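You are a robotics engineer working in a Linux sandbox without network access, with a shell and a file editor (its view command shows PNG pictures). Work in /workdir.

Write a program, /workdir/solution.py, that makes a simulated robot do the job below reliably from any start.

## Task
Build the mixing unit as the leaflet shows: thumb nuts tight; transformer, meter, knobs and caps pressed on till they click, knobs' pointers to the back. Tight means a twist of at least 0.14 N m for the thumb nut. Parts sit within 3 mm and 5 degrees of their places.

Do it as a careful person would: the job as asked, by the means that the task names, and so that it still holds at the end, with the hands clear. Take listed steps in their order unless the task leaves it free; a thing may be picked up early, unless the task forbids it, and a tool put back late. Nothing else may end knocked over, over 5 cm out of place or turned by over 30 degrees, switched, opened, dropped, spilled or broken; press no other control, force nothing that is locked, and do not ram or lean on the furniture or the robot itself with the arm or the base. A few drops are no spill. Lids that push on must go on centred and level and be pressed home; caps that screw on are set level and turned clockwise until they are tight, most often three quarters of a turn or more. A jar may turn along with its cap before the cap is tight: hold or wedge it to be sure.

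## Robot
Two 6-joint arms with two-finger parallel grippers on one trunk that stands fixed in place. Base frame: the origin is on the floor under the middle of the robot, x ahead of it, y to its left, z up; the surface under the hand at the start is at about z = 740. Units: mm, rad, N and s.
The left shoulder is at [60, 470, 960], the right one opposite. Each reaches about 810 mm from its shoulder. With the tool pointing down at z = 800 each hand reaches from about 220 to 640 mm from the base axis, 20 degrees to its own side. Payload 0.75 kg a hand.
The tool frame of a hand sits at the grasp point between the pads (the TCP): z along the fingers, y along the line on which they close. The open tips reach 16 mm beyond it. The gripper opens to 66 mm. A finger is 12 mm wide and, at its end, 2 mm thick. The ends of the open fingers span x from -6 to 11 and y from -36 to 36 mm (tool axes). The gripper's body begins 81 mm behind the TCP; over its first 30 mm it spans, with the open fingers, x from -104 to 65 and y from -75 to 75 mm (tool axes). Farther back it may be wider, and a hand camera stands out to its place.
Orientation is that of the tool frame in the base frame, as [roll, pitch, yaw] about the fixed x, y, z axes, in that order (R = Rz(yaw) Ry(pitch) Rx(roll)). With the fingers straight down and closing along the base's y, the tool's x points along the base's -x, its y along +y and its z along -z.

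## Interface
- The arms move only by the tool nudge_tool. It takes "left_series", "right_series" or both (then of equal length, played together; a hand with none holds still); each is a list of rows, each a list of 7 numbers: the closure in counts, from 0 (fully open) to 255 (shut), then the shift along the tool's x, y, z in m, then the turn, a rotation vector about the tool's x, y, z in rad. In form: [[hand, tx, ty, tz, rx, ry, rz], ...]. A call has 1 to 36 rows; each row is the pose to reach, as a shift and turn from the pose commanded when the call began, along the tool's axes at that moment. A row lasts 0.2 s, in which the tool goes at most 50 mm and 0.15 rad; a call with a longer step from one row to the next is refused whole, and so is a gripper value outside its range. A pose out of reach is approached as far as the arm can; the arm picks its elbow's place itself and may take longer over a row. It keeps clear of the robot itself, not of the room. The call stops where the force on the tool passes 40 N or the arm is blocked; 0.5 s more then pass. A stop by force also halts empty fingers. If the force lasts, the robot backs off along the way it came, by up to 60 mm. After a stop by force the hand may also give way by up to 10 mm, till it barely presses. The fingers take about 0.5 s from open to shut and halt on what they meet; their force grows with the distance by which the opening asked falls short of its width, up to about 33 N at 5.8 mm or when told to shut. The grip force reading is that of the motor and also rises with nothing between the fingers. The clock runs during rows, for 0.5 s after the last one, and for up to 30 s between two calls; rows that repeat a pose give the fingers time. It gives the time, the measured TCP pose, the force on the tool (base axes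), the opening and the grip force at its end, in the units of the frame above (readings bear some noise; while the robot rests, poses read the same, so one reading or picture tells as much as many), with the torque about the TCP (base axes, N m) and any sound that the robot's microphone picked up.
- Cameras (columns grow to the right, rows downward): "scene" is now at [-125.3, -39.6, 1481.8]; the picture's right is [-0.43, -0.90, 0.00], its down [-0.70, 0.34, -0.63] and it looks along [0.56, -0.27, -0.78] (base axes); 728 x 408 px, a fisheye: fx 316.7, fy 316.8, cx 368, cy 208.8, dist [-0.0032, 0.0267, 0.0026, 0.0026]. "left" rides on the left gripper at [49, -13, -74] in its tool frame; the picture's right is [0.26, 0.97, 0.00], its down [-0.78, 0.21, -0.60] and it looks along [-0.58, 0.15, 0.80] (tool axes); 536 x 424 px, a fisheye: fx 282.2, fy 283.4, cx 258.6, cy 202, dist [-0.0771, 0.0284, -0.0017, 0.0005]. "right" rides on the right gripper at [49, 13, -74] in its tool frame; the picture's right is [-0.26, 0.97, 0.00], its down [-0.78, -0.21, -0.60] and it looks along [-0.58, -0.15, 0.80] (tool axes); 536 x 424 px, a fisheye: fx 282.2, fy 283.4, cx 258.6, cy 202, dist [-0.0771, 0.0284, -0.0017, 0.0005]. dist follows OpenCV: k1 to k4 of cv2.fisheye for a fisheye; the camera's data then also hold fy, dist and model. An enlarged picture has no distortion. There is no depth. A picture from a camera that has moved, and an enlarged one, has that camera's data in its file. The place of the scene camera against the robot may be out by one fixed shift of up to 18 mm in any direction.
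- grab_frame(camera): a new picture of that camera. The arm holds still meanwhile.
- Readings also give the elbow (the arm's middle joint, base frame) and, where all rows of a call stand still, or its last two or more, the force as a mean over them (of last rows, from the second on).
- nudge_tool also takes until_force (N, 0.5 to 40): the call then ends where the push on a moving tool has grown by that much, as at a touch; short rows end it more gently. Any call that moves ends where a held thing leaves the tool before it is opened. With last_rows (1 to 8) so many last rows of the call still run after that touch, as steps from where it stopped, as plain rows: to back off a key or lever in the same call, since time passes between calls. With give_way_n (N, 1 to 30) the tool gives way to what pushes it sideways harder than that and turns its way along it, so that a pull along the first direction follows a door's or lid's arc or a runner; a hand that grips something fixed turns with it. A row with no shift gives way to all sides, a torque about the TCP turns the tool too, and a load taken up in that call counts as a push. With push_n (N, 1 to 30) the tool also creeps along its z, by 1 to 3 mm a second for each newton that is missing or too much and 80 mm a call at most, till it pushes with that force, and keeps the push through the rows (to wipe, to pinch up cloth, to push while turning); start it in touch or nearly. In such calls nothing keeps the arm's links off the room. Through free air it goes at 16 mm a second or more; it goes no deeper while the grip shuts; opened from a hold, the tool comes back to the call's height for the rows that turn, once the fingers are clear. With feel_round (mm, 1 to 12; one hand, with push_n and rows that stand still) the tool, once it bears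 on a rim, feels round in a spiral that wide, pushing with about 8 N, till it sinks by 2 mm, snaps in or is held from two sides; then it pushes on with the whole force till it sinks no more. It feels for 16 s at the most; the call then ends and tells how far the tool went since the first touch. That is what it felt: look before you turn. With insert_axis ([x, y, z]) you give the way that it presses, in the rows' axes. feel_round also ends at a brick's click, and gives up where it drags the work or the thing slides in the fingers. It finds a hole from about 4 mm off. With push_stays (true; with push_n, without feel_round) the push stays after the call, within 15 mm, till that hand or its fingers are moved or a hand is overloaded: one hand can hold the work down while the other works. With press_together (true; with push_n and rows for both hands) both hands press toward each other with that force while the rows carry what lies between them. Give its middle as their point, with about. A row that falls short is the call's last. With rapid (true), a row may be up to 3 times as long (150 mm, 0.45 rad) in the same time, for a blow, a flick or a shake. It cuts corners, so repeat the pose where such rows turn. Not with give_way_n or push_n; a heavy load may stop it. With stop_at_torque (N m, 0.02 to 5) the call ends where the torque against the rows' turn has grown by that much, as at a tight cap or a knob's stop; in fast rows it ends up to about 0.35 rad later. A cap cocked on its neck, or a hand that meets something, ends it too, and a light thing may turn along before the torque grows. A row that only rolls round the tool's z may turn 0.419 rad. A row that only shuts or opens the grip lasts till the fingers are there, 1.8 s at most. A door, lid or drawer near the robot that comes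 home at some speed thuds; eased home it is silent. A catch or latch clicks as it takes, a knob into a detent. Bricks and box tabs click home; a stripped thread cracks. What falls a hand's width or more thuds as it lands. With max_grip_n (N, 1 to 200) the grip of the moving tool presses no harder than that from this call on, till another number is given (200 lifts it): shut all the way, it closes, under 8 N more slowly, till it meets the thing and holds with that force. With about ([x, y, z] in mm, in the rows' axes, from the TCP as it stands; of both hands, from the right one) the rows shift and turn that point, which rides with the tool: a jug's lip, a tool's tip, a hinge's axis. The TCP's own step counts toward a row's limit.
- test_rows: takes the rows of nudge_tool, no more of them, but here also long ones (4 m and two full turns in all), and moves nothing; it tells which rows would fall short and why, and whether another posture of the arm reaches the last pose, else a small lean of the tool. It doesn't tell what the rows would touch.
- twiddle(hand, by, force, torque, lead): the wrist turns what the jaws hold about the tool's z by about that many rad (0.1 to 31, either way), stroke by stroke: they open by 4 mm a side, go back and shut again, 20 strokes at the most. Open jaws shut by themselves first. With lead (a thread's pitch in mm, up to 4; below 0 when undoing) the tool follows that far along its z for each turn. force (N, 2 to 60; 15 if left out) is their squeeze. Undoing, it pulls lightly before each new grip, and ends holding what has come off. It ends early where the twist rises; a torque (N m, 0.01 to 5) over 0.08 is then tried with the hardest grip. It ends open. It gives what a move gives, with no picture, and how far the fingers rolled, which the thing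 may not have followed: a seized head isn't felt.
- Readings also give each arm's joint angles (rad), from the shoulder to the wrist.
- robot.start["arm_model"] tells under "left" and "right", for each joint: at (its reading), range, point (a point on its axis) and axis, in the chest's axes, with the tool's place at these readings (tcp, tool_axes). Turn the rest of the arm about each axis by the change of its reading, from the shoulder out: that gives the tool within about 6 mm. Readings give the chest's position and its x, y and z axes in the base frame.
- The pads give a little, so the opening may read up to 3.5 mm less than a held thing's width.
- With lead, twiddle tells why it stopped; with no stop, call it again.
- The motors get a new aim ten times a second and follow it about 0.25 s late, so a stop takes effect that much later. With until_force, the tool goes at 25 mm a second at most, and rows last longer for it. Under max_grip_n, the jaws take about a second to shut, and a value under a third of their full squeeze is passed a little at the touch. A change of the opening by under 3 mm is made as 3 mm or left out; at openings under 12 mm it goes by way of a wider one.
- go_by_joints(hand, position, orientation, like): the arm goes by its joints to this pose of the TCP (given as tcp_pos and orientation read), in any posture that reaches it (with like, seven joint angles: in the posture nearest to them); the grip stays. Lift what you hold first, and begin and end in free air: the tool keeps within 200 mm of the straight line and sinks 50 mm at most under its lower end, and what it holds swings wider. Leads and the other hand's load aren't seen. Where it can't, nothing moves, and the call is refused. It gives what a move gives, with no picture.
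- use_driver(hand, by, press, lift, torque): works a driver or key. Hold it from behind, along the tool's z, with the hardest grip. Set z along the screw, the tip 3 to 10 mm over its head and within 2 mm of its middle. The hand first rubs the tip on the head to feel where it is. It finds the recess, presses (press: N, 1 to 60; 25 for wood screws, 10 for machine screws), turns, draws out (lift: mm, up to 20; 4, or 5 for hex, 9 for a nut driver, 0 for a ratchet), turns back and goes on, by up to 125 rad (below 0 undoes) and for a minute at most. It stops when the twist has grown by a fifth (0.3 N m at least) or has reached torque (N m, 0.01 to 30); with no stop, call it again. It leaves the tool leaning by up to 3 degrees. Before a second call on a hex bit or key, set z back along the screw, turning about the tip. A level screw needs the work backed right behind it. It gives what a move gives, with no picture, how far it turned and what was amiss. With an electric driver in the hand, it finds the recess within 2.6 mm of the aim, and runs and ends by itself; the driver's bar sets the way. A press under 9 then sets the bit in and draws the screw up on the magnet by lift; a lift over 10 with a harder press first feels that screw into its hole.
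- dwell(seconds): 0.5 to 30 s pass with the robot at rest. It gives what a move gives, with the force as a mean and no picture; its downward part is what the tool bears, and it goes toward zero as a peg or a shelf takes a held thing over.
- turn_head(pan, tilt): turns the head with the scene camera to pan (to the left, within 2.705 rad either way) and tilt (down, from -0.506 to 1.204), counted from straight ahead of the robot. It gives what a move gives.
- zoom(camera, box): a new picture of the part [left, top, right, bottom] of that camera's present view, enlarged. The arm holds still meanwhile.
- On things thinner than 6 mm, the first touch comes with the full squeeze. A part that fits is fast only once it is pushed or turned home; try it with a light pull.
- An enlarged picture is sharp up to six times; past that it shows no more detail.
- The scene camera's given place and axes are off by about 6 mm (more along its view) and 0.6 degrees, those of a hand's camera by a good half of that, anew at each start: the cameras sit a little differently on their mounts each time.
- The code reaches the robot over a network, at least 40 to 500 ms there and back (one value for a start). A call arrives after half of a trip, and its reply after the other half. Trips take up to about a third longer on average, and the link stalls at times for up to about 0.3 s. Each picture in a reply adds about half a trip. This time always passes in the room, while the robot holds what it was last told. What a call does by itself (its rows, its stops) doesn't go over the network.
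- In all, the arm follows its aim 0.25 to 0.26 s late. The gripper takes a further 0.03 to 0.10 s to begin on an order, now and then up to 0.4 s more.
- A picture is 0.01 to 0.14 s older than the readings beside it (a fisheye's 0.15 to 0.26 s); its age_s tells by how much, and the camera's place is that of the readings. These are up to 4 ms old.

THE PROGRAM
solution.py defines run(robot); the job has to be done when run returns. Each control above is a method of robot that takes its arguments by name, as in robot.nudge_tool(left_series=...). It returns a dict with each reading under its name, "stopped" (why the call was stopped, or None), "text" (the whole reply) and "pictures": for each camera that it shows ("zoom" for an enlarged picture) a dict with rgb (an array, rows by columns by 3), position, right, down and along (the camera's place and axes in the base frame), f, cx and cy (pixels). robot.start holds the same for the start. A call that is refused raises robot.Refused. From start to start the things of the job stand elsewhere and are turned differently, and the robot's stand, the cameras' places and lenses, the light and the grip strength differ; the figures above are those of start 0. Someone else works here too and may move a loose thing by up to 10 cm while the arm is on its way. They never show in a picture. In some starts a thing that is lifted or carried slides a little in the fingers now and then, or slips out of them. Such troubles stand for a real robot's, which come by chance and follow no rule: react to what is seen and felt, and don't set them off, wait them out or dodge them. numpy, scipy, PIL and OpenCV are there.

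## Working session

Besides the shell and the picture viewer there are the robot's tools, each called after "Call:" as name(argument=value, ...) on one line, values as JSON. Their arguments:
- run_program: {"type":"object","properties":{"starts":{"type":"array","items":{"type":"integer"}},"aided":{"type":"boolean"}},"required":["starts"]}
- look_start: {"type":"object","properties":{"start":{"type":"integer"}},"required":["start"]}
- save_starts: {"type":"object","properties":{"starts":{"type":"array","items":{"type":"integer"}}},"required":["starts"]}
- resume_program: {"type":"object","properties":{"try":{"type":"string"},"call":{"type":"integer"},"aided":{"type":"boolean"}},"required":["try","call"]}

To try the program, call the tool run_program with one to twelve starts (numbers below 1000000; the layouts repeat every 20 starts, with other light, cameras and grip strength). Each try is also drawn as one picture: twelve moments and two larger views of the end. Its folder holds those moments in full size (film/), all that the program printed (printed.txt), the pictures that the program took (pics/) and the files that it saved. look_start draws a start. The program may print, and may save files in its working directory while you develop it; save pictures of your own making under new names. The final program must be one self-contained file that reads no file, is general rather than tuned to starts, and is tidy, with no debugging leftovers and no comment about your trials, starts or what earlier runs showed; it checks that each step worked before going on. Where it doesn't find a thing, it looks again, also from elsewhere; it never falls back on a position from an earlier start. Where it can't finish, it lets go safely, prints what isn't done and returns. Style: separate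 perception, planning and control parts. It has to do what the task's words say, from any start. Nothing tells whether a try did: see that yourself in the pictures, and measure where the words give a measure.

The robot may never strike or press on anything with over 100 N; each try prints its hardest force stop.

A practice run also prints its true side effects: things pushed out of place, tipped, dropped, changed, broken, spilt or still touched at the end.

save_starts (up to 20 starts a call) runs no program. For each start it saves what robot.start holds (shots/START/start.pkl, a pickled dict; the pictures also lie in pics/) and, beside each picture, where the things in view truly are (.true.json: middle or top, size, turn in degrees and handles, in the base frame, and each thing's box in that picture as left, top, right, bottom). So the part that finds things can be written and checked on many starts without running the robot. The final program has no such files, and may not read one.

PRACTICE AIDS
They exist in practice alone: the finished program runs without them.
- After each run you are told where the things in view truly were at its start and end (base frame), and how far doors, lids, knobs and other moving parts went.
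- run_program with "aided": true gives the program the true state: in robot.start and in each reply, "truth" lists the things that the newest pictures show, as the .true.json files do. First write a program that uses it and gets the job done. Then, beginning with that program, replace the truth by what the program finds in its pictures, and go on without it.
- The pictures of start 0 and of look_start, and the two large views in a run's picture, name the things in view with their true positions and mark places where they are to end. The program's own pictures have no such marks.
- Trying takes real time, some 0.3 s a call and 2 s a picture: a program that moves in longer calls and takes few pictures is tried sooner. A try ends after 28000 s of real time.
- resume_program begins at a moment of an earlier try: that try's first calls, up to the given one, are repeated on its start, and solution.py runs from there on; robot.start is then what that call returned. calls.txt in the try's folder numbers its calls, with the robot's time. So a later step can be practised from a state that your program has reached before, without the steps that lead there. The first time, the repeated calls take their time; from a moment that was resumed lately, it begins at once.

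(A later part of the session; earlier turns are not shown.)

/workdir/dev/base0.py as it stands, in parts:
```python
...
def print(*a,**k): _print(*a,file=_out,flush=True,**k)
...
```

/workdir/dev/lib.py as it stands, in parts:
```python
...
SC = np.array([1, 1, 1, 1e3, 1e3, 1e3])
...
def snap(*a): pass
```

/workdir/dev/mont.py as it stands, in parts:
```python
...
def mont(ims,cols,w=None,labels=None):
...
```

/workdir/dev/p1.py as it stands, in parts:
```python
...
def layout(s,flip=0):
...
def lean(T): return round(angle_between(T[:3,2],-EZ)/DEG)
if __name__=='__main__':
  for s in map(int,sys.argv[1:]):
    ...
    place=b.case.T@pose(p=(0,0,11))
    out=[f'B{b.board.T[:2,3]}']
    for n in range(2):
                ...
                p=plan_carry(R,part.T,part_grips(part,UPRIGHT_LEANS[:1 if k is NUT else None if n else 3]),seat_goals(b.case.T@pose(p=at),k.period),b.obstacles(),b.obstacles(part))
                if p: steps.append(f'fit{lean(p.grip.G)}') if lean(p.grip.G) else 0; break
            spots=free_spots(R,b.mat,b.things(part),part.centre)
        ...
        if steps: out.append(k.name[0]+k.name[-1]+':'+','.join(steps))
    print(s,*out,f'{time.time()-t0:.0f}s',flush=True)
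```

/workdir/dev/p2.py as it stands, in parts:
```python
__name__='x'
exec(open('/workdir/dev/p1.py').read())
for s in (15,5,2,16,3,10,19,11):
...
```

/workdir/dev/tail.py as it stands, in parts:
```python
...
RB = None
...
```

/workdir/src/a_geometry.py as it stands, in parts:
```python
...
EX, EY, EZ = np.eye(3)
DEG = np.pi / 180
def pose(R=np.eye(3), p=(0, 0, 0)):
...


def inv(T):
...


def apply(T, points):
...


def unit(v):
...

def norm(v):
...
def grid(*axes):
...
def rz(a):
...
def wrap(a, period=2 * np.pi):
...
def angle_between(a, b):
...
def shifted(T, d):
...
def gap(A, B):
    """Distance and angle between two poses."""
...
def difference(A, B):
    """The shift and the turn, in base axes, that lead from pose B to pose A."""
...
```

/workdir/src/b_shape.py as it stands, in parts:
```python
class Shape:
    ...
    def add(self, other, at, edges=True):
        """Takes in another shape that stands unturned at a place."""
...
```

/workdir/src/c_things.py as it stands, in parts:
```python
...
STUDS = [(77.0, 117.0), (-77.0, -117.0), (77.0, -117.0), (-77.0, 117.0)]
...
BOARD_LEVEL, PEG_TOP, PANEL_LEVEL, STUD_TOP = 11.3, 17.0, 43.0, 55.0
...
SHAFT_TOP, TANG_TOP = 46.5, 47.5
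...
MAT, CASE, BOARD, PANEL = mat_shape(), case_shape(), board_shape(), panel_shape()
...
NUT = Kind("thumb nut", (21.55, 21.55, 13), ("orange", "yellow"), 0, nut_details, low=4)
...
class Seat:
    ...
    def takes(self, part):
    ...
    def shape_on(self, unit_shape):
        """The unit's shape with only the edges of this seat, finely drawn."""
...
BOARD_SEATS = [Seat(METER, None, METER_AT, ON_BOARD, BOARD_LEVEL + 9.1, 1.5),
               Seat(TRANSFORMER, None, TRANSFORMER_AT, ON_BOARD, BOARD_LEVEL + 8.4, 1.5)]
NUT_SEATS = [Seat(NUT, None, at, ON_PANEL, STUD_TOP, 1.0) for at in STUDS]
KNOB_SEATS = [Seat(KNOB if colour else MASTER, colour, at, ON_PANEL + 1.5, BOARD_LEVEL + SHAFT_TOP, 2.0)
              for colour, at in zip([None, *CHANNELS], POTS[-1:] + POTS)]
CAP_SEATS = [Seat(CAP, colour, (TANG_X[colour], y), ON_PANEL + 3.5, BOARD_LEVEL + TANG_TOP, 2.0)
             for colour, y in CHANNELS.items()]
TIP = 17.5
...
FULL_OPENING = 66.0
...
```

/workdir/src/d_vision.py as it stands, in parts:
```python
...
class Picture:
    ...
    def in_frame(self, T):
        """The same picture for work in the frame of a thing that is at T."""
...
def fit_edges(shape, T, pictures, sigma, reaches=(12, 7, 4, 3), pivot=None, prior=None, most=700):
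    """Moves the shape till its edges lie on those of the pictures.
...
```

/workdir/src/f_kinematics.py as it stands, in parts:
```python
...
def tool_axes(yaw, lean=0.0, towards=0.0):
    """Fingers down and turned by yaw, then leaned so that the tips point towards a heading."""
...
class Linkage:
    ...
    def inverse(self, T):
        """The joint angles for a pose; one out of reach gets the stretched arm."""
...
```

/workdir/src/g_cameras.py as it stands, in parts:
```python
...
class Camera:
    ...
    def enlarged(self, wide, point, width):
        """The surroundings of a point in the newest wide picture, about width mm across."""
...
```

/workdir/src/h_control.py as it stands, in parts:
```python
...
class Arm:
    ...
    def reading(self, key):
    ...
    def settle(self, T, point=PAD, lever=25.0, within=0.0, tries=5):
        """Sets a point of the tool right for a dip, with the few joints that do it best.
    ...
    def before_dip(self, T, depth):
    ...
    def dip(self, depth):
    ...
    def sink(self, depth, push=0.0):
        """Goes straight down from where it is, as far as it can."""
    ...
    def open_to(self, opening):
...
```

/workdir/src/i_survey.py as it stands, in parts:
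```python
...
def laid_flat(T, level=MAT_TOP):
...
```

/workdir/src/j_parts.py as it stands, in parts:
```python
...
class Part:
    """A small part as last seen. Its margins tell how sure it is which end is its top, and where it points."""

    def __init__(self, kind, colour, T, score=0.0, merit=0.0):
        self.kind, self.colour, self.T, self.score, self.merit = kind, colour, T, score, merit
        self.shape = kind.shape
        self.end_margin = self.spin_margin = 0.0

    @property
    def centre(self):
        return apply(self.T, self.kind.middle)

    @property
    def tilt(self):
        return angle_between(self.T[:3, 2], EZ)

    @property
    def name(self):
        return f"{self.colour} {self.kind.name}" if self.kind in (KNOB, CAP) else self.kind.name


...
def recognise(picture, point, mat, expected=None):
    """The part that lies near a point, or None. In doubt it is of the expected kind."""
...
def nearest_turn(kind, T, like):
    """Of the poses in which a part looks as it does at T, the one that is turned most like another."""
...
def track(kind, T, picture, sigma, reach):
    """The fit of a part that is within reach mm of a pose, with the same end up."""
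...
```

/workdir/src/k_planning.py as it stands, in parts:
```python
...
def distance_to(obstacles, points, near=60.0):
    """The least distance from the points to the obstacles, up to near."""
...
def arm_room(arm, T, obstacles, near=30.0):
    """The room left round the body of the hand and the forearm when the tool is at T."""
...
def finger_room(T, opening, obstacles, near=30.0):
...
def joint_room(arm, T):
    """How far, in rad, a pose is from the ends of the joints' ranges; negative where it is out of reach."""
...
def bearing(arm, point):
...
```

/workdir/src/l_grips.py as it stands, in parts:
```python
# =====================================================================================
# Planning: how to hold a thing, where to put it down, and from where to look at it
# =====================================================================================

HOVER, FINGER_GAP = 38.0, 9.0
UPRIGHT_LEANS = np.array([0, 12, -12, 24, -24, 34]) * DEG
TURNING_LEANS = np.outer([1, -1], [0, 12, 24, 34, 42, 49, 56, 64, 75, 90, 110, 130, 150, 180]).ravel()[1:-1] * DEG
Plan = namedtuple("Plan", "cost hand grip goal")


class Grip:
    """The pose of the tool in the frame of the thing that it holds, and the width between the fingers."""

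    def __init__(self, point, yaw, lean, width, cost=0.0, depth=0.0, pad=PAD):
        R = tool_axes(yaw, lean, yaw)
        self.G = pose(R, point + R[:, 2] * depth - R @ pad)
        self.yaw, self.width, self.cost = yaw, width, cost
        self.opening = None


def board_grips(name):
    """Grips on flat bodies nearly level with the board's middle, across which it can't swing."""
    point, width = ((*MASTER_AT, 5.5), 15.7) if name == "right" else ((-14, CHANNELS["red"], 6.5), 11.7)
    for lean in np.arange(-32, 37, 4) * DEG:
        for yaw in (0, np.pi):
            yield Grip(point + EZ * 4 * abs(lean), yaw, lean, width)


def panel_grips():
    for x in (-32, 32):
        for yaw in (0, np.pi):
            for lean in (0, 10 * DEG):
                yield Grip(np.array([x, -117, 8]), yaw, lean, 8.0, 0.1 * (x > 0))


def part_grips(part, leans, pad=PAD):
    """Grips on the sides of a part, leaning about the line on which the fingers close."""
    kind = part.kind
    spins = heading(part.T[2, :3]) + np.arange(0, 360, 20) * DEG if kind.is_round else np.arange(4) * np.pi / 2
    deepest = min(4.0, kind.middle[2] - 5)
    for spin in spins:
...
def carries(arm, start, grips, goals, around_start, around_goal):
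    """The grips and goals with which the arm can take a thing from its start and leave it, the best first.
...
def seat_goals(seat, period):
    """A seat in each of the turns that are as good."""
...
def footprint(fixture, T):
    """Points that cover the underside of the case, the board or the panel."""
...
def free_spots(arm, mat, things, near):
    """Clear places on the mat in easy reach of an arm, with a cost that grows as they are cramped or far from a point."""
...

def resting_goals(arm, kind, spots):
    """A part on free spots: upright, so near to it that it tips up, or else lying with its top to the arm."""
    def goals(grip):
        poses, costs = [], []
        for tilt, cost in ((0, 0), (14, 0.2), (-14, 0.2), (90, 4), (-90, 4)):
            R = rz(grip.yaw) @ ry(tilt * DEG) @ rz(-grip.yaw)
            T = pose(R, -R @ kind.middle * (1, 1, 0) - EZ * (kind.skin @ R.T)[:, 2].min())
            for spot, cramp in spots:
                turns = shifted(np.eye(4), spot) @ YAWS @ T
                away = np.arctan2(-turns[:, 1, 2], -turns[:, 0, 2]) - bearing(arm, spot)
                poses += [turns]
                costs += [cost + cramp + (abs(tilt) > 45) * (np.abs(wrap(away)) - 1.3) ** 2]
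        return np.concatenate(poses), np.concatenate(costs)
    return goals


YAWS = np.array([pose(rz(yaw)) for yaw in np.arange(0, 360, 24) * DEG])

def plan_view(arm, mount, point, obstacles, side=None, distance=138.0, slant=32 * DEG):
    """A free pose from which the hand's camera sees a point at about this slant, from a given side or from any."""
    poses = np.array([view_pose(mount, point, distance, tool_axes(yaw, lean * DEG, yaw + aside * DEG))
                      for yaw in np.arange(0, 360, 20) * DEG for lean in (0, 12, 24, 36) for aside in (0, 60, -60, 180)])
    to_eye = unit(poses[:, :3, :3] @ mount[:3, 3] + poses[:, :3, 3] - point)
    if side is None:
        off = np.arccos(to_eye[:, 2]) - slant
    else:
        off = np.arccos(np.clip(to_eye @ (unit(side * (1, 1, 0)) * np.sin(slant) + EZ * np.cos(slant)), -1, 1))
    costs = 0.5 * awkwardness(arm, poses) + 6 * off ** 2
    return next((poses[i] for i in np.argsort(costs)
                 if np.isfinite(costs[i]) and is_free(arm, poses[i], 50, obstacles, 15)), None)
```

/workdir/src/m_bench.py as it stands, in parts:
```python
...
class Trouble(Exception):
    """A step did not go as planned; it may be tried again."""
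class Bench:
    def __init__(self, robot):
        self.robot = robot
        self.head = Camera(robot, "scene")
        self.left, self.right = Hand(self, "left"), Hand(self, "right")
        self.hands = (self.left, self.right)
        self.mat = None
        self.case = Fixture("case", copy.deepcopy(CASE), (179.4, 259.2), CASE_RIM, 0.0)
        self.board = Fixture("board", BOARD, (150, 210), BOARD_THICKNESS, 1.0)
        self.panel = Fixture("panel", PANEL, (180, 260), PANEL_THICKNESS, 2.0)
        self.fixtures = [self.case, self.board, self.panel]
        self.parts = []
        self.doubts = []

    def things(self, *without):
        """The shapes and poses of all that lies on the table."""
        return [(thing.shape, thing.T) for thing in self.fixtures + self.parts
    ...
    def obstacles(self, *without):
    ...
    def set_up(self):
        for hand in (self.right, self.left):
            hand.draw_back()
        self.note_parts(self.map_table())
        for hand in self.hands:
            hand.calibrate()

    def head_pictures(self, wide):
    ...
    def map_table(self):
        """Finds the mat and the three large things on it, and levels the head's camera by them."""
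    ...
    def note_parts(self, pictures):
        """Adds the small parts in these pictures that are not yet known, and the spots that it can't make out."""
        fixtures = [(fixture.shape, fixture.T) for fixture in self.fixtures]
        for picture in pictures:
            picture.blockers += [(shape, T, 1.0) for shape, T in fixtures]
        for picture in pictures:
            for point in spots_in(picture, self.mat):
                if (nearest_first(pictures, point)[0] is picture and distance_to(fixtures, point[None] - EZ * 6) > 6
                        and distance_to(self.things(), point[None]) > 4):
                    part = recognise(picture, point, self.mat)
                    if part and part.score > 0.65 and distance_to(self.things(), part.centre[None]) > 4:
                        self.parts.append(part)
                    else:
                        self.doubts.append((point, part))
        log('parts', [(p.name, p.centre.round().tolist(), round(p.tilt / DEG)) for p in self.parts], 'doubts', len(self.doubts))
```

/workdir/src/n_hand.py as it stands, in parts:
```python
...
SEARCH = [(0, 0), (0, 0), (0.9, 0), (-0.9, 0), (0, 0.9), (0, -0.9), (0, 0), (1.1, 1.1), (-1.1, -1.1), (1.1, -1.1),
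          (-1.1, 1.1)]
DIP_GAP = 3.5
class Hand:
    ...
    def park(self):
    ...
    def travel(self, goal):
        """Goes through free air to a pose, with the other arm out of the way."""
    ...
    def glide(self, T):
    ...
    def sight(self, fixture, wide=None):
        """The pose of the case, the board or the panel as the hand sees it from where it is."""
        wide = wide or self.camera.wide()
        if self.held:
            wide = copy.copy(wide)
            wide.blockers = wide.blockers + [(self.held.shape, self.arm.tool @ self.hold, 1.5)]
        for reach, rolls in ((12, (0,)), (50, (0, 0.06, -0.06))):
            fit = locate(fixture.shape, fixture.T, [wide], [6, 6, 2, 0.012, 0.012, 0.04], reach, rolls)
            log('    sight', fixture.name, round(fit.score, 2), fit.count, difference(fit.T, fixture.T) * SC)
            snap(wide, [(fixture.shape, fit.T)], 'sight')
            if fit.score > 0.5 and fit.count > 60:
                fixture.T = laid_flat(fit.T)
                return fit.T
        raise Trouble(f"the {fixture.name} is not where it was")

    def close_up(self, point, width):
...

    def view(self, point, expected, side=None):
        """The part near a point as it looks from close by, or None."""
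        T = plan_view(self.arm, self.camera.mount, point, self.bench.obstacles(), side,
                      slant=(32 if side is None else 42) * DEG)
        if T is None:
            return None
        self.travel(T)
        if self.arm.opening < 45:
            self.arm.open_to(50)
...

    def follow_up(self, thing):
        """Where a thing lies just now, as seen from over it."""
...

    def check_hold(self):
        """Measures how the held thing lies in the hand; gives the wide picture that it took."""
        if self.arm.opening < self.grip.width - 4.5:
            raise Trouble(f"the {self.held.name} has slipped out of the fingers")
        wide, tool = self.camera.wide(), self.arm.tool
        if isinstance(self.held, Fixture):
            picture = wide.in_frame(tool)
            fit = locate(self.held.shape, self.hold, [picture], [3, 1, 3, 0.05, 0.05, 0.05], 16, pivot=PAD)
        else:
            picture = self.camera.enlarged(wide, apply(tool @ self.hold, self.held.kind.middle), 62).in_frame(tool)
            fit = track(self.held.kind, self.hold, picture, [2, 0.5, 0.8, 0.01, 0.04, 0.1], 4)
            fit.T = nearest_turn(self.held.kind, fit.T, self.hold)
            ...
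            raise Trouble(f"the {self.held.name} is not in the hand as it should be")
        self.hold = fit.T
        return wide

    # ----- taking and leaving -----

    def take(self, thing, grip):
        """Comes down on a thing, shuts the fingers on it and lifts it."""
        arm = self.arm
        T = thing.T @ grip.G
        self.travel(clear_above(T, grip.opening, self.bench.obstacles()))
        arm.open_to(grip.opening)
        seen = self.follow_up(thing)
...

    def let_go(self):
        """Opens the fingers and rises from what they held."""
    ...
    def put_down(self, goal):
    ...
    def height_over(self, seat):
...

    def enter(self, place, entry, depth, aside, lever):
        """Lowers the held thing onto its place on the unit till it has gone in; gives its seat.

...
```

```bash
cd /workdir && python3 - <<'EOF'
def sub(path, old, new, n=1):
    s=open(path).read(); assert s.count(old)>=1, (path, old); open(path,'w').write(s.replace(old,new) if n==0 else s.replace(old,new,n))
sub('src/j_parts.py','''    """A small part as last seen. Its margins tell how sure it is which end is its top, and where it points."""
''','''    """A small part as last seen. Its margins tell how sure it is which end is its top, and where it points."""

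    inspected = False
''')
sub('src/l_grips.py','''def plan_view(arm, mount, point, obstacles, side=None, distance=138.0, slant=32 * DEG):''','''def plan_view(arm, mount, point, obstacles, side=None, distance=138.0, slant=32 * DEG, through=(14, 0, 16)):''')
sub('src/l_grips.py','tool_axes(yaw, lean * DEG, yaw + aside * DEG))','tool_axes(yaw, lean * DEG, yaw + aside * DEG), through)')
s=open('src/m_bench.py').read()
s=s.replace('''        self.doubts = []

''','''        self.doubts = []
        self.lost_at = None

''',1)
s=s.replace('''        self.note_parts(self.map_table())
''','''        self.note_parts(self.map_table())
        self.lost_at = apply(self.mat, (-110, -420, 0))
''',1)
s=s.replace('self.doubts.append((point, part))','self.doubts.append(point)')
s=s.rstrip('\n')+'''

    def view_for(self, point, *how):
        """The hand that is best placed to look at a point, and its pose for that."""
        for hand in sorted(self.hands, key=lambda hand: norm(point - hand.arm.shoulder) + 120 * hand.parked):
            T = plan_view(hand.arm, hand.camera.mount, point, self.obstacles(), *how)
            if T is not None:
                return hand, T
        return None, None

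    def view(self, point, expected, side=None):
        """The part near a point as it looks from close by, or None."""
        hand, T = self.view_for(point, side, 138.0, (32 if side is None else 45) * DEG)
        if not hand:
            return None
        hand.travel(T)
        if hand.arm.opening < 45:
            hand.arm.open_to(50)
        picture = hand.close_up(point, 85)
        part = recognise(picture, point, self.mat, expected)
        log('    view', hand.name, part and (part.name, round(part.score, 2), part.centre.round(1), round(part.tilt / DEG), round(part.end_margin), round(part.spin_margin)))
        snap(picture, [(part.shape, part.T)] if part else [], 'view')
        return part if part and part.score > 0.55 else None

    def inspect(self, point, expected=None):
        """Puts what a close look shows at a place instead of what was known of it."""
        part = self.view(point, expected)
        for side in (1, -1):
            if part and abs(part.T[2, 2]) < 0.6 and part.end_margin < 15:
                other = self.view(part.centre, part.kind, side * part.T[:3, 2] * np.sign(part.T[0, 2]))
                part = other if other and other.end_margin > part.end_margin else part
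        places = [point, part.centre] if part else [point]
        self.parts = [p for p in self.parts if all(norm((p.centre - place)[:2]) > 11 for place in places)]
        self.doubts = [d for d in self.doubts if all(norm((d - place)[:2]) > 14 for place in places)]
        if part:
            part.inspected = True
            self.parts.append(part)
        return part

    def scan(self, point):
        hand, T = self.view_for(point, None, 240.0, 20 * DEG, (36, 0, 16))
        if hand:
            hand.travel(T)
            self.note_parts([hand.close_up(point, 240)])

    def look_from_head(self):
        for hand in self.hands:
            hand.park()
        self.note_parts(self.head_pictures(self.head.wide()))

    def looks(self):
        """Ever more thorough looks for parts, with a pause after each."""
        places = apply(self.mat, grid([-115, 55], np.arange(-420, 440, 170), [0]))
        places = sorted(places, key=lambda place: norm(place - self.lost_at))
        for place in [self.lost_at, *places[:3], None, *places[3:]]:
            yield self.look_from_head() if place is None else self.scan(place)
            while self.doubts:
                yield self.inspect(self.doubts.pop(0))
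        for part in list(self.parts):
            yield self.inspect(part.centre)

    def lacks(self, seats):
        return any(sum(map(seat.takes, self.parts)) < sum(other.name == seat.name for other in seats) for seat in seats)

    def search(self, seats):
        """Looks about till there is a part for each of the seats."""
        if self.lacks(seats):
            any(not self.lacks(seats) for _ in self.looks())

    def find(self, seat):
        """A part for a seat, freshly seen from close by."""
        for _ in range(4):
            self.search([seat])
            part = min(filter(seat.takes, self.parts), key=lambda p: norm(p.centre - self.right.arm.shoulder), default=None)
            if part is None:
                break
            self.lost_at = part.centre
            part = part if part.inspected else self.inspect(part.centre, part.kind)
            if part and seat.takes(part):
                return part
        raise Trouble(f"no {seat.name} is to be seen")
'''
open('src/m_bench.py','w').write(s)

s=open('src/n_hand.py').read()
a=s.index('    def view(self'); b=s.index('    def follow_up')
s=s[:a]+s[b:]
s=s.replace('''        arm = self.arm
        T = thing.T @ grip.G
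''','''        arm = self.arm
        thing.inspected = False
        T = thing.T @ grip.G
''')
s=s.replace('''    def check_hold(self):
        """Measures how the held thing lies in the hand; gives the wide picture that it took."""
''','''    def check_hold(self, also=None):
        """Measures how the held thing lies in the hand; gives a wide picture and a close one that also shows a point."""
''')
s=s.replace('''        if isinstance(self.held, Fixture):
            picture = wide.in_frame(tool)
''','''        if isinstance(self.held, Fixture):
            close = wide
            picture = wide.in_frame(tool)
''')
s=s.replace('''            picture = self.camera.enlarged(wide, apply(tool @ self.hold, self.held.kind.middle), 62).in_frame(tool)
''','''            middle = apply(tool @ self.hold, self.held.kind.middle)
            close = self.camera.enlarged(wide, *((middle, 62) if also is None else (0.6 * middle + 0.4 * also, 85)))
            picture = close.in_frame(tool)
''')
s=s.replace('''        self.hold = fit.T
        return wide
''','''        self.hold = fit.T
        for picture in (wide, close):
            picture.blockers = picture.blockers + [(self.held.shape, tool @ self.hold, 1.5)]
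        return wide, close
''')
s=s.replace('''        if self.held:
            wide = copy.copy(wide)
            wide.blockers = wide.blockers + [(self.held.shape, self.arm.tool @ self.hold, 1.5)]
''','')
a=s.index('    def enter(self')
s=s[:a]+'''    def enter(self, aim, entry, depth, lever):
        """Lowers the held thing onto its seat till it has gone in; gives the seat's pose.

        aim looks and tells where the seat is. The thing first meets it entry mm higher up, and is in when it has
        sunk by depth from there.
        """
        arm = self.arm
        for attempt, offset in enumerate(SEARCH):
            if offset == (0, 0):
                seat = aim()
            T = shifted(seat @ inv(self.hold), (*offset, entry))
            ready = arm.before_dip(T, DIP_GAP)
            if gap(ready, arm.tool)[0] > 4:
                self.glide(ready)
            arm.settle(ready, self.hold[:3, 3], lever, within=0.35)
            arm.dip(self.height_over(seat) - entry + depth + 2)
            height = self.height_over(seat)
            log('   dip', attempt, offset, 'sunk', round(entry - height, 2), difference(arm.tool @ self.hold, seat) * SC, arm.reading('contact_force'))
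            if height < entry - depth:
                return seat
            arm.dip(height - entry - DIP_GAP)
        raise Trouble(f"the {self.held.name} does not go in")

    def enter_fixture(self, place, entry, aside):
        """Lowers the board or the panel into its place in the case, which shows best when it is so far aside."""
        case = self.bench.case

        def aim():
            self.glide(shifted(case.T @ place @ inv(self.hold), aside + EZ * entry))
            return self.sight(case, self.check_hold()[0]) @ place

        seat = self.enter(aim, entry, 3.0, 110.0)
        self.arm.sink(self.height_over(seat) + 1, 3)
        log('sunk', difference(self.arm.tool @ self.hold, seat) * SC)

    def enter_part(self, seat, place):
        """Sets the held part on its seat, in the turn that the place has."""
        case = self.bench.case
        shape = seat.shape_on(case.shape)

        def beside():
            T = case.T @ place @ inv(self.hold)
            return shifted(T, EZ * (seat.entry + 12) - unit(T[:3, 0] * (1, 1, 0)) * (seat.kind.size.max() / 2 + 12))

        def aim():
            self.glide(beside())
            point = apply(case.T @ place, EZ * seat.entry)
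            wide, close = self.check_hold(point)
            T = self.sight(case, wide)
            fit = fit_edges(shape, T, [close], [0.7, 0.7, 0.15, 1e-4, 1e-4, 1e-4], (9, 6, 4, 3), point)
            log('    seat', round(fit.score, 2), fit.count, difference(fit.T, T)[:3], fit.sigma[:3])
            snap(close, [(shape, fit.T), (self.held.shape, self.arm.tool @ self.hold)], 'seat')
            return (fit.T if fit.score > 0.5 else T) @ place

        self.travel(shifted(beside(), EZ * 25))
        return self.enter(aim, seat.entry, seat.depth, 12.0)

    def press(self, seat, clicks):
        """Presses the held part down, harder each time, till it clicks."""
        for force in (6, 12, 18, 25, 33):
            self.arm.sink(self.height_over(seat) + 0.5, force)
            log('   press', force, difference(self.arm.tool @ self.hold, seat) * SC, self.arm.reading('contact_force'), self.arm.clicks - clicks)
            if self.arm.clicks > clicks:
                return True
        return False

    def shove(self, case, distance):
        """Slides the case along its length, with the open fingers inside its front wall or against it."""
        lean, touch = (25 * DEG, (-94.0, 0, 22)) if distance > 0 else (0.0, (-79.4, 0, 28))
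        way = case.T[:3, 0] * np.sign(distance)
        T = case.T @ Grip(np.array(touch), 0.0, lean, 0.0).G
        self.travel(shifted(T, EZ * 70 - way * 12))
        self.arm.open_to(FULL_OPENING)
        T = self.sight(case) @ inv(case.T) @ case.T @ Grip(np.array(touch), 0.0, lean, 0.0).G
        self.glide(shifted(T, -way * 12))
        self.arm.glide(shifted(T, way * abs(distance)), 7.0, free=False)
        log('shoved', difference(self.arm.tool, shifted(T, way * abs(distance))) * SC, self.arm.reading('contact_force'))
        case.T = shifted(case.T, way * (way @ (self.arm.tool - T)[:3, 3]))
        self.glide(shifted(self.arm.tool, -way * 10))
        self.glide(shifted(self.arm.tool, EZ * 70))
        self.sight(case)
'''
s=s.replace('self.sight(case) @ inv(case.T) @ case.T @ Grip','self.sight(case) @ Grip')
open('src/n_hand.py','w').write(s)

open('src/p_job.py','w').write('''# =====================================================================================
# The job, step by step
# =====================================================================================

BOARD_PLACE, PANEL_PLACE = pose(p=(0, 0, BOARD_LEVEL)), pose(p=(0, 0, PANEL_LEVEL))
UPRIGHT_REACH = 578.0


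class Job:
    def __init__(self, bench):
        self.bench, self.case, self.hand = bench, bench.case, bench.right
        self.home = self.case.T

    def draw_case_near(self):
        """Pulls the case so far forward that the upright right hand reaches all of its studs."""
        for _ in range(3):
            studs = np.c_[STUDS, np.zeros(4)]
            needed = next((d for d in range(0, 125, 3) if np.linalg.norm(
                (apply(self.case.T, studs - EX * d) - self.hand.arm.shoulder)[:, :2], axis=1).max() < UPRIGHT_REACH), 125)
            log('case needs', needed)
            if needed < 7:
                return
            self.hand.shove(self.case, -needed)

    def plan_move(self, hand, fixture, grips, start, goal):
        around = self.bench.obstacles(fixture)
        return next(carries(hand.arm, start, grips, seat_goals(goal, 2 * np.pi),
                            around + [(fixture.shape, start)], around + [(fixture.shape, goal)]), None)

    def plan_board(self, start):
        return self.plan_move(self.hand, self.bench.board, board_grips("right"), start, self.case.T @ BOARD_PLACE)

    def bring_board_near(self):
        """Has the left hand set the board down where the right hand reaches it best."""
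        bench, board = self.bench, self.bench.board
        options = []
        for shift in grid([0, -15, -30, -45], [-30, -45, -60, -85], [0]):
            T = shifted(board.T, bench.mat[:3, :3] @ shift)
            if distance_to(bench.things(board), footprint(board, T)) > 8:
                first, second = self.plan_move(bench.left, board, board_grips("left"), board.T, T), self.plan_board(T)
                if first and second:
                    options.append((0.5 * first.cost + second.cost, first))
        if not options:
            raise Trouble("the board is out of reach")
        plan = min(options, key=lambda option: option[0])[1]
        log('near', plan.goal[:2, 3] - board.T[:2, 3], angle_between(plan.grip.G[:3, 2], -EZ) / DEG)
        bench.left.take(board, plan.grip)
        bench.left.put_down(plan.goal)

    def lower_into_case(self, fixture, plan, place, entry, aside):
        hand = self.hand
        log('grip', plan.cost, angle_between(plan.grip.G[:3, 2], -EZ) / DEG)
        hand.take(fixture, plan.grip)
        hand.glide(shifted(hand.arm.tool, EZ * (72 - hand.height_over(self.case.T))))
        hand.glide(shifted(plan.goal @ inv(hand.hold), aside * (1, 1, 0) + EZ * (72 - place[2, 3])))
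        hand.sight(self.case, hand.check_hold()[0])
        hand.enter_fixture(place, entry, aside)
        hand.let_go()
        wide = hand.camera.wide()
        log(fixture.name, 'in case', difference(inv(hand.sight(self.case, wide)) @ hand.sight(fixture, wide), place) * SC)
        self.bench.fixtures.remove(fixture)
        self.case.shape.add(fixture.shape, place[:3, 3])

    def seat_board(self):
        board = self.bench.board
        if not self.plan_board(board.T):
            self.bring_board_near()
        plan = self.plan_board(board.T)
        if not plan:
            raise Trouble("the board is out of reach")
        self.lower_into_case(board, plan, BOARD_PLACE, PEG_TOP - BOARD_LEVEL, EZ * 18)

    def seat_panel(self):
        panel = self.bench.panel
        plan = self.plan_move(self.hand, panel, panel_grips(), panel.T, self.case.T @ PANEL_PLACE)
        if not plan:
            raise Trouble("the panel is out of reach")
        self.lower_into_case(panel, plan, PANEL_PLACE, BOARD_LEVEL + TANG_TOP - PANEL_LEVEL, np.array([35, 40, 10]))

    def plan_fit(self, part, seat, leans):
        if part.tilt > 50 * DEG:
            return None
        goals = seat_goals(self.case.T @ seat.place, part.kind.period)
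        grips = part_grips(part, leans[:1], NUT_PAD) if part.kind is NUT else part_grips(part, leans)
        return next(carries(self.hand.arm, part.T, grips, goals, self.bench.obstacles(), self.bench.obstacles(part)), None)

    def relays(self, part, T):
        """The ways for either hand to take a part that lies at T and leave it on a free spot, the best first."""
        bench, moved = self.bench, Part(part.kind, part.colour, T)
        spots = free_spots(self.hand.arm, bench.mat, bench.things(part), moved.centre)
        around = bench.obstacles(part)
        return heapq.merge(*(carries(hand.arm, T, part_grips(moved, TURNING_LEANS), resting_goals(part.kind, spots),
                                     around + [(part.shape, T)], around) for hand in bench.hands),
                           key=lambda plan: plan.cost)

    def plan_relay(self, part):
        """A move that leaves a part upright, or else one after which it can be set upright."""
        tried = []
        for plan in islice(self.relays(part, part.T), 300):
            if stands(plan.goal):
                return plan
            if len(tried) < 12 and all(gap(plan.goal, other.goal)[1] > 0.6 for other in tried[-4:]):
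                tried.append(plan)
                if any(stands(after.goal) for after in islice(self.relays(part, plan.goal), 1)):
                    return plan
        if not tried:
            raise Trouble(f"the {part.name} is out of reach")
        return tried[np.random.randint(len(tried))]

    def make_ready(self, seat):
        """Has a part laid anew till the right hand can take it for its seat; gives the part and the plan for that."""
        for moves in range(6):
            part = self.bench.find(seat)
            plan = self.plan_fit(part, seat, UPRIGHT_LEANS[:None if moves else 3])
            if plan:
                return part, plan
            plan = self.plan_relay(part)
            log('relay', part.name, plan.hand, round(plan.cost, 2), [round(angle_between((T @ plan.grip.G)[:3, 2], -EZ) / DEG) for T in (part.T, plan.goal)], plan.goal[:3, 3], plan.goal[2, 2])
            hand = getattr(self.bench, plan.hand)
            hand.take(part, plan.grip)
            hand.put_down(plan.goal)
        raise Trouble(f"the {seat.name} does not come to stand within reach")

    def press_on(self, seat):
        hand = self.hand
        part, plan = self.make_ready(seat)
        log('fit', part.name, round(plan.cost, 2), round(angle_between(plan.grip.G[:3, 2], -EZ) / DEG))
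        hand.take(part, plan.grip)
        clicks = hand.arm.clicks
        T = hand.enter_part(seat, inv(self.case.T) @ plan.goal)
        hand.press(T, clicks)
        hand.let_go()
        self.check_seated(part, seat)

    def check_seated(self, part, seat):
        hand = self.hand
        wide = hand.camera.wide()
        close = hand.camera.enlarged(wide, part.centre, 60)
        close.blockers.append((self.case.shape, self.case.T, -0.3))
        unit_pose = hand.sight(self.case, wide)
        fit = track(part.kind, part.T, close, [2, 2, 1.5, 0.03, 0.03, 0.1], 3)
        snap(close, [(part.shape, fit.T)], 'seated')
        T = nearest_turn(part.kind, inv(unit_pose) @ fit.T, seat.place)
        log('SEATED', part.name, round(fit.score, 2), difference(T, seat.place) * SC, [(t['name'], t['centre'], t['foot_top_z'], t['yaw'], t['tilt']) for t in RB.lasttruth if norm(np.array(t['centre']) - part.centre) < 15])
        self.bench.parts.remove(part)
        self.case.shape.add(part.shape, seat.place[:3, 3])
''')
sub('src/l_grips.py','''def resting_goals(arm, kind, spots):
    """A part on free spots: upright, so near to it that it tips up, or else lying with its top to the arm."""''','''def stands(T):
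    return T[2, 2] > 0.9


def resting_goals(kind, spots):
    """A part on free spots: upright, so near to it that it tips up, or else lying."""''')
sub('src/l_grips.py','''                turns = shifted(np.eye(4), spot) @ YAWS @ T
                away = np.arctan2(-turns[:, 1, 2], -turns[:, 0, 2]) - bearing(arm, spot)
                poses += [turns]
                costs += [cost + cramp + (abs(tilt) > 45) * (np.abs(wrap(away)) - 1.3) ** 2]
''','''                poses.append(pose(p=spot) @ YAWS @ T)
                costs.append(np.full(len(YAWS), cost + cramp))
''')
sub('src/l_grips.py','Plan = namedtuple','NUT_PAD = np.array([1.0, 0.0, TIP])\nPlan = namedtuple')
EOF
cat > dev/p3.py <<'EOF'
exec(open('/workdir/dev/p1.py').read().split("if __name__")[0])
def log(*a): pass
for s in map(int,sys.argv[1:]):
    b=layout(s,s%2 if not os.environ.get('F') else 1-s%2); t0=time.time(); j=Job(b); out=[f'B{b.board.T[:2,3]}']
    def shove(case,d): case.T=shifted(case.T,EX*d); out.append(f'case{d}')
    b.right.shove=shove; j.draw_case_near()
    if not j.plan_board(b.board.T):
        b.left.take=lambda *a:None
        def put(goal): b.board.T=goal; out.append('near')
        b.left.put_down=put
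        try: j.bring_board_near()
        except Trouble as e: out.append(str(e))
    p=j.plan_board(b.board.T); out.append(p and lean(p.grip.G))
    b.case.shape.add(BOARD,(0,0,11.3)); b.fixtures.remove(b.board)
    for seat in BOARD_SEATS+NUT_SEATS+KNOB_SEATS+CAP_SEATS:
        k=seat.kind; steps=[]
        if k is NUT and b.panel in b.fixtures:
            p=j.plan_move(b.right,b.panel,panel_grips(),b.panel.T,b.case.T@PANEL_PLACE); out.append(p and ('P',round(p.grip.yaw/DEG),lean(p.grip.G)))
            b.case.shape.add(PANEL,(0,0,43)); b.fixtures.remove(b.panel)
        part=min((p for p in b.parts if p.kind is k),key=lambda p:norm(p.centre-b.right.arm.shoulder),default=None)
        if not part: out.append('?'); continue
        for n in range(6):
            p=j.plan_fit(part,seat,UPRIGHT_LEANS[:None if n else 3])
            if p: steps.append(f'fit{lean(p.grip.G)}') if lean(p.grip.G) else 0; break
            try: p=j.plan_relay(part)
            except Trouble: steps.append('FAIL'); break
            steps.append(f'{p.hand[0]}{lean(part.T@p.grip.G)}/{lean(p.goal@p.grip.G)}'+('L' if p.goal[2,2]<.5 else ''))
            part.T=p.goal if p.goal[2,2]<.5 else laid_flat(p.goal)
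        else: steps.append('LOOP')
        b.parts.remove(part); b.case.shape.add(part.shape,seat.place[:3,3])
        if steps: out.append(k.name[0]+k.name[-1]+':'+','.join(steps))
    print(s,*out,f'{time.time()-t0:.0f}s',flush=True)
EOF
cd dev && export OMP_NUM_THREADS=1 OPENBLAS_NUM_THREADS=1 && (python3 p3.py 0 1 2 3 4 5 6 7 8 9 > /tmp/a.txt 2>&1 & python3 p3.py 10 11 12 13 14 15 16 17 18 19 > /tmp/b.txt 2>&1; wait; cat /tmp/a.txt /tmp/b.txt)
```

```text
0 B[534. -43.] 4 mr:l22/0L,l41/35 ('P', 0, 0) tt:l0/0 tt:l0/0,l0/0,l0/0,l0/0,l0/0,l0/0,LOOP tt:l0/0 gb:r41/35 fp:fit12 18s
1 B[534.  57.] case-18 20 mr:l34/42 tr:l0/0L,l39/42,fit12 ('P', 0, 0) tt:l0/0 tt:l0/0 tt:l26/50 gb:r26/50 5s
2 B[584.  57.] case-69 near 8 mr:l15/15L,r41/35 tr:l0/14 ('P', 0, 0) tt:l0/0 tt:l0/0 mb:fit12 fp:r15/15L,r34/42 ? 4s
3 B[534. 107.] case-60 near 16 mr:l41/35 tr:l0/0L,l39/42 ('P', 0, 0) tt:l0/0 tt:l0/0 tt:l0/0 tt:l0/0 6s
4 B[534.  57.] case-18 20 mr:l41/35 tr:l0/0L,l39/42 ('P', 0, 0) tt:l0/0 tt:l0/0 4s
5 B[584. 107.] case-111 near 20 mr:l15/15L,r26/50 tr:l12/12 ('P', 0, 0) tt:l0/0 tt:l0/0 tt:l0/0 mb:fit12 5s
6 B[534. -43.] 4 mr:l3/20L,l41/35,fit12 ('P', 0, 0) tt:l0/0,l0/0,l0/0,l0/0,l0/0,l0/0,LOOP tt:l20/0L,l26/50 gb:r30/42 17s
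7 B[534.   7.] 12 mr:l34/42 tr:fit12 ('P', 0, 0) tt:l0/0,l0/0,l0/0,l0/0,l0/0,l0/0,LOOP tt:l0/0 15s
8 B[534.  57.] case-18 20 mr:l41/35,fit12 tr:l0/0 ('P', 0, 0) tt:l0/0 tt:l0/0 tt:l14/12 fp:r13/10 4s
9 B[534.  57.] case-18 20 mr:l41/35 tr:l12/12 ('P', 0, 0) tt:l12/12 tt:l0/0 tt:l12/12 4s
10 B[534. 107.] case-60 near 16 mr:l0/0L,l41/35 tr:fit12 ('P', 0, 0) tt:l0/0 tt:l0/0 tt:l0/0 tt:l0/0 5s
11 B[484. 107.] case-9 20 mr:l34/42 tr:l0/0 ('P', 0, 0) tt:l0/0 tt:l0/0 tt:l26/50 tt:l17/10 gb:r45/35 fp:fit12 6s
12 B[534. -43.] 4 mr:l27/35 ('P', 0, 0) tt:r12/12,r12/12,r12/12,r12/12,r12/12,r12/12,LOOP tt:l0/0L,l39/42 fp:fit12 18s
13 B[534.  57.] case-18 20 mr:r26/50 tr:l0/0 ('P', 0, 0) tt:l0/0 tt:l0/0 tt:l0/0 4s
14 B[584.   7.] case-36 16 mr:r20/20L,l41/35 tr:fit12 ('P', 0, 0) tt:r26/50 tt:l0/0 tt:l0/0 fp:r4/28 3s
15 B[534. 157.] case-111 near 20 mr:l0/0L,l41/35 tr:l0/0 ('P', 0, 0) tt:l0/0 tt:l0/0 tt:l0/0 tt:l0/0L,l39/42 mb:fit12 6s
16 B[584.  57.] case-69 near 16 mr:l34/42 tr:l12/12 ('P', 0, 0) tt:l0/0 tt:l12/12 tt:l0/0 fp:r15/15L,r26/50 fp:r0/0L,r34/42 4s
17 B[534. -43.] 4 mr:r34/42 ('P', 0, 0) tt:r0/0,r0/0,r0/0,r0/0,r0/0,r0/0,LOOP 14s
18 B[534.  57.] case-18 20 mr:l34/42 tr:l0/0 ('P', 0, 0) tt:l0/0 tt:l34/42 tt:l26/50 3s
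19 B[534. 107.] case-60 near 16 mr:l22/35 tr:fit12 ('P', 0, 0) tt:l0/0 tt:l0/0 tt:l0/0 tt:l0/0 gb:r26/50 fp:fit12 4s
```

```bash
cd /workdir/dev && cat > p4.py <<'EOF'
exec(open('/workdir/dev/p1.py').read().split("if __name__")[0])
b=layout(17,0); j=Job(b); arm=b.right.arm
b.case.shape.add(BOARD,(0,0,11.3)); b.fixtures.remove(b.board); b.case.shape.add(PANEL,(0,0,43)); b.fixtures.remove(b.panel)
part=[p for p in b.parts if p.kind is NUT][0]
g=next(part_grips(part,[0.],NUT_PAD))
for seat in NUT_SEATS:
    print(seat.place[:3,3])
    for yaw in range(0,360,45):
        T=b.case.T@seat.place@pose(rz(yaw*DEG))@g.G
        print('  ',yaw,round(joint_room(arm,T),2),round(finger_room(T,g.width+9,b.obstacles()),1),round(arm_room(arm,T,b.obstacles()),1),arm.linkage.inverse(T))
EOF
python3 p4.py
```

```text
[ 77.  117.   45.5]
   0 0.36 5.0 -22.0 [0.46 0.83 1.1  0.   1.22 0.46]
   45 0.36 5.0 -34.3 [ 0.46  0.83  1.1   0.    1.22 -0.33]
   90 0.36 5.0 8.0 [ 0.46  0.82  1.1   0.    1.22 -1.11]
   135 0.36 5.0 -15.3 [ 0.46  0.82  1.11  0.    1.21 -1.9 ]
   180 0.22 5.0 19.0 [ 0.46  0.82  1.11  0.    1.21 -2.68]
   225 0.09 5.0 -15.3 [0.46 0.82 1.11 0.   1.21 2.81]
   270 0.36 5.0 8.0 [0.46 0.82 1.11 0.   1.21 2.03]
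   315 0.36 5.0 -44.3 [0.46 0.82 1.1  0.   1.22 1.24]
[ -77.  -117.    45.5]
   0 0.44 5.0 30.0 [0.02 0.24 2.16 0.   0.74 0.02]
   45 0.44 5.0 30.0 [ 0.02  0.24  2.16  0.    0.74 -0.77]
   90 0.44 5.0 30.0 [ 0.02  0.24  2.16  0.    0.74 -1.55]
   135 0.44 5.0 30.0 [ 0.02  0.24  2.16  0.    0.74 -2.34]
   180 -0.22 5.0 30.0 [ 0.02  0.24  2.16  0.    0.74 -3.13]
   225 0.44 5.0 30.0 [0.01 0.24 2.16 0.   0.74 2.37]
   270 0.44 5.0 30.0 [0.01 0.24 2.16 0.   0.74 1.58]
   315 0.44 5.0 30.0 [0.01 0.24 2.16 0.   0.74 0.8 ]
[  77.  -117.    45.5]
   0 0.54 5.0 -22.0 [0.01 0.64 1.45 0.   1.05 0.01]
   45 0.54 5.0 -44.3 [ 0.01  0.64  1.45  0.    1.05 -0.77]
   90 0.55 5.0 8.0 [ 0.01  0.64  1.46  0.    1.05 -1.56]
   135 0.55 5.0 -15.3 [ 0.01  0.63  1.46  0.    1.05 -2.34]
   180 -0.23 5.0 19.0 [ 0.01  0.63  1.46  0.    1.04 -3.13]
   225 0.54 5.0 -15.3 [0.01 0.63 1.46 0.   1.05 2.37]
   270 0.55 5.0 8.0 [0.01 0.64 1.46 0.   1.05 1.58]
   315 0.54 5.0 -34.3 [0.01 0.64 1.45 0.   1.05 0.79]
[-77.  117.   45.5]
   0 0.58 5.0 30.0 [0.62 0.43 1.84 0.   0.88 0.62]
   45 0.58 5.0 30.0 [ 0.62  0.43  1.83  0.    0.88 -0.16]
   90 0.58 5.0 30.0 [ 0.63  0.43  1.84  0.    0.88 -0.94]
   135 0.57 5.0 30.0 [ 0.63  0.43  1.84  0.    0.87 -1.73]
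   180 0.39 5.0 30.0 [ 0.63  0.43  1.84  0.    0.87 -2.52]
   225 -0.08 5.0 30.0 [0.62 0.43 1.84 0.   0.87 2.98]
   270 0.57 5.0 30.0 [0.62 0.43 1.84 0.   0.87 2.19]
   315 0.58 5.0 30.0 [0.62 0.43 1.84 0.   0.88 1.41]
```

```bash
cd /workdir && ls runs/014_start106/pics | head -70 | tr '\n' ' '; ls runs/015_start115/pics | tr '\n' ' '; cat dev/mont.py; python3 - <<'EOF'
import sys,glob,cv2
sys.path.insert(0,'/workdir/dev')
from mont import mont
fs=sorted(glob.glob('/workdir/runs/014_start106/pics/*_right.png'))[-12:]
cv2.imwrite('/tmp/r25.png',mont([cv2.imread(f) for f in fs],4,400,[f.split('/')[-1] for f in fs]))
EOF
```

```text
000_left.json 000_left.png 000_right.json 000_right.png 000_scene.json 000_scene.png 006_scene.json 006_scene.png 007_zoom.json 007_zoom.png 008_zoom.json 008_zoom.png 009_zoom.json 009_zoom.png 010_zoom.json 010_zoom.png 014_left.json 014_left.png 015_zoom.json 015_zoom.png 017_left.json 017_left.png 018_zoom.json 018_zoom.png 020_left.json 020_left.png 021_zoom.json 021_zoom.png 025_left.json 025_left.png 027_left.json 027_left.png 028_left.json 028_left.png 031_left.json 031_left.png 032_left.json 032_left.png 034_left.json 034_left.png 035_left.json 035_left.png 038_left.json 038_left.png 039_left.json 039_left.png 041_left.json 041_left.png 042_left.json 042_left.png 044_left.json 044_left.png 047_left.json 047_left.png 048_left.json 048_left.png 050_left.json 050_left.png 052_left.json 052_left.png 053_left.json 053_left.png 058_right.json 058_right.png 059_zoom.json 059_zoom.png 062_right.json 062_right.png 063_zoom.json 063_zoom.png 112_left.json 112_left.png 118_left.json 118_left.png 131_right.json 131_right.png 136_right.json 136_right.png 140_right.json 140_right.png 142_right.json 142_right.png 153_right.json 153_right.png import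 sys,cv2,numpy as np
def mont(ims,cols,w=None,labels=None):
    w=w or max(i.shape[1] for i in ims)
    ims=[cv2.resize(i,(w,int(round(i.shape[0]*w/i.shape[1]))),interpolation=cv2.INTER_AREA if w<i.shape[1] else cv2.INTER_CUBIC) for i in ims]
    rows=[]
    for r in range(0,len(ims),cols):
        row=ims[r:r+cols];h=max(i.shape[0] for i in row)
        o=np.zeros((h,w*cols,3),np.uint8)
        for k,i in enumerate(row):
            o[:i.shape[0],k*w:(k+1)*w]=i
            if labels: cv2.putText(o,str(labels[r+k]),(k*w+3,14),0,.45,(0,255,255),1)
        rows.append(o)
    return np.vstack(rows)
if __name__=='__main__':
    out,cols,w=sys.argv[1],int(sys.argv[2]),int(sys.argv[3]);fs=sys.argv[4:]
    cv2.imwrite(out,mont([cv2.imread(f) for f in fs],cols,w,[f.split('/')[-1][:-4] for f in fs]))
```

View /tmp/r25.png

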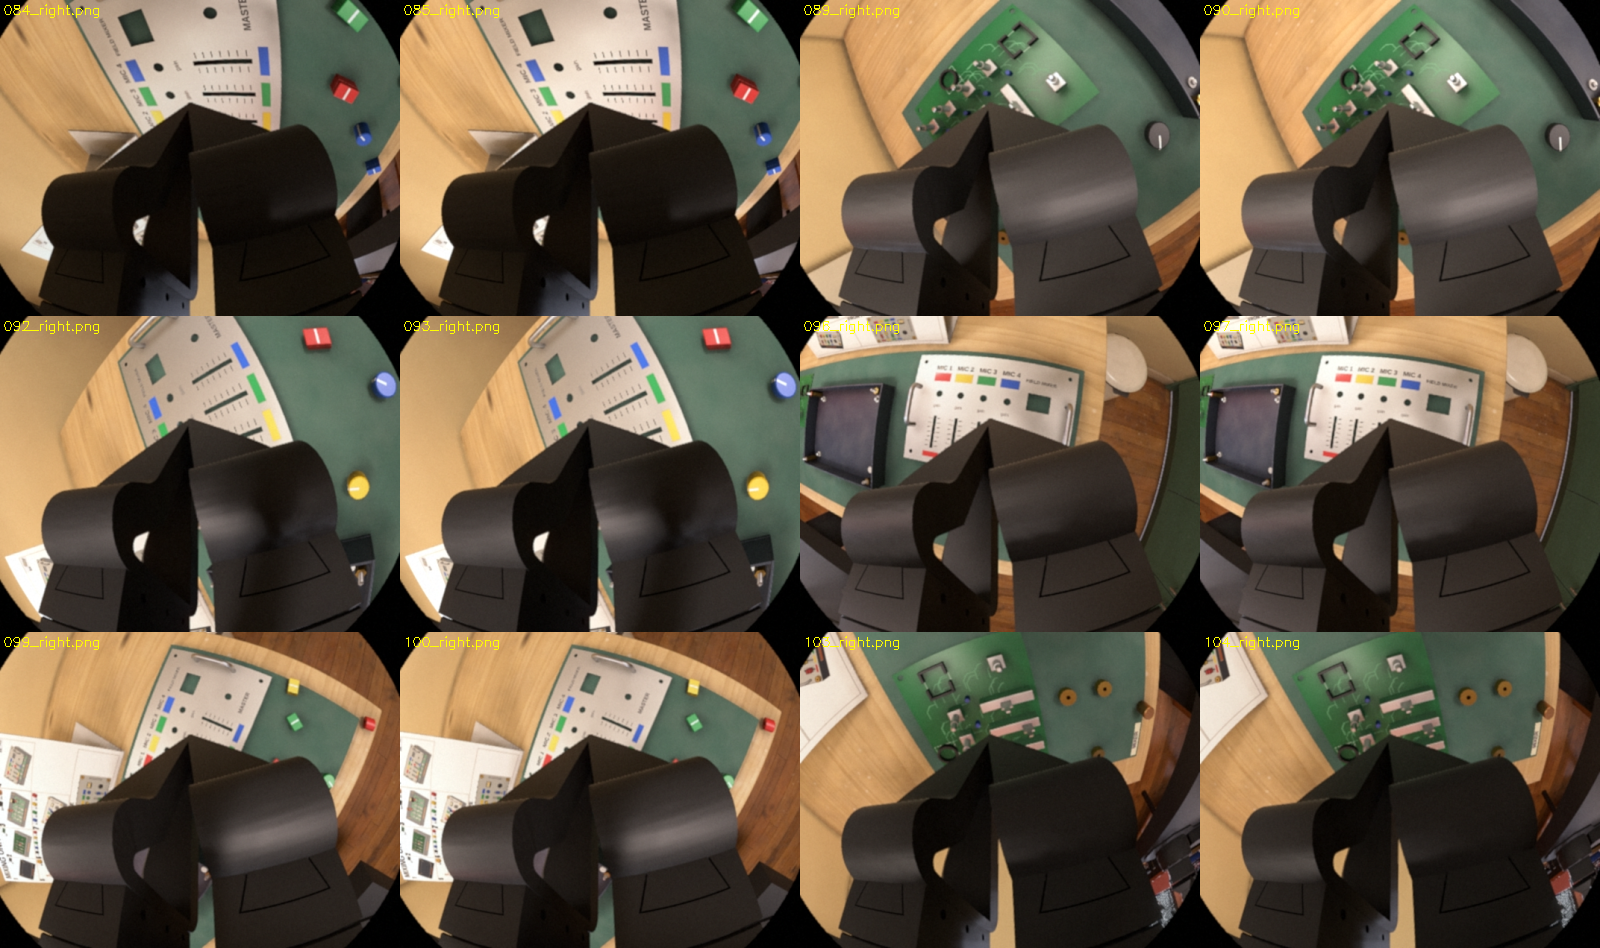

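```bash
cd /workdir && python3 - <<'EOF'
import sys,glob,cv2
sys.path.insert(0,'/workdir/dev')
from mont import mont
d='/workdir/runs/014_start106/pics/'
ims=[cv2.resize(cv2.imread(d+'099_right.png')[80:400,0:260],None,fx=2.5,fy=2.5,interpolation=cv2.INTER_CUBIC), cv2.resize(cv2.imread(d+'006_scene.png')[30:190,240:450],None,fx=4,fy=4,interpolation=cv2.INTER_CUBIC)]
import numpy as np
o=np.zeros((800,650+840,3),np.uint8); o[:800,:650]=ims[0]; o[:640,650:]=ims[1]
cv2.imwrite('/tmp/r26.png',o)
EOF
cat runs/014_start106/pics/099_right.json | head -c 800
```

```text
{"position": [391.0, -684.4, 1064.3], "right": [-0.8239, -0.4099, -0.3913], "down": [-0.4874, 0.8649, 0.1203], "along": [0.2891, 0.2898, -0.9124], "f": 282.2, "cx": 258.6, "cy": 202.0, "fy": 283.4, "dist": [-0.0771, 0.0284, -0.0017, 0.0005], "model": "fisheye", "age_s": 0.183}
```

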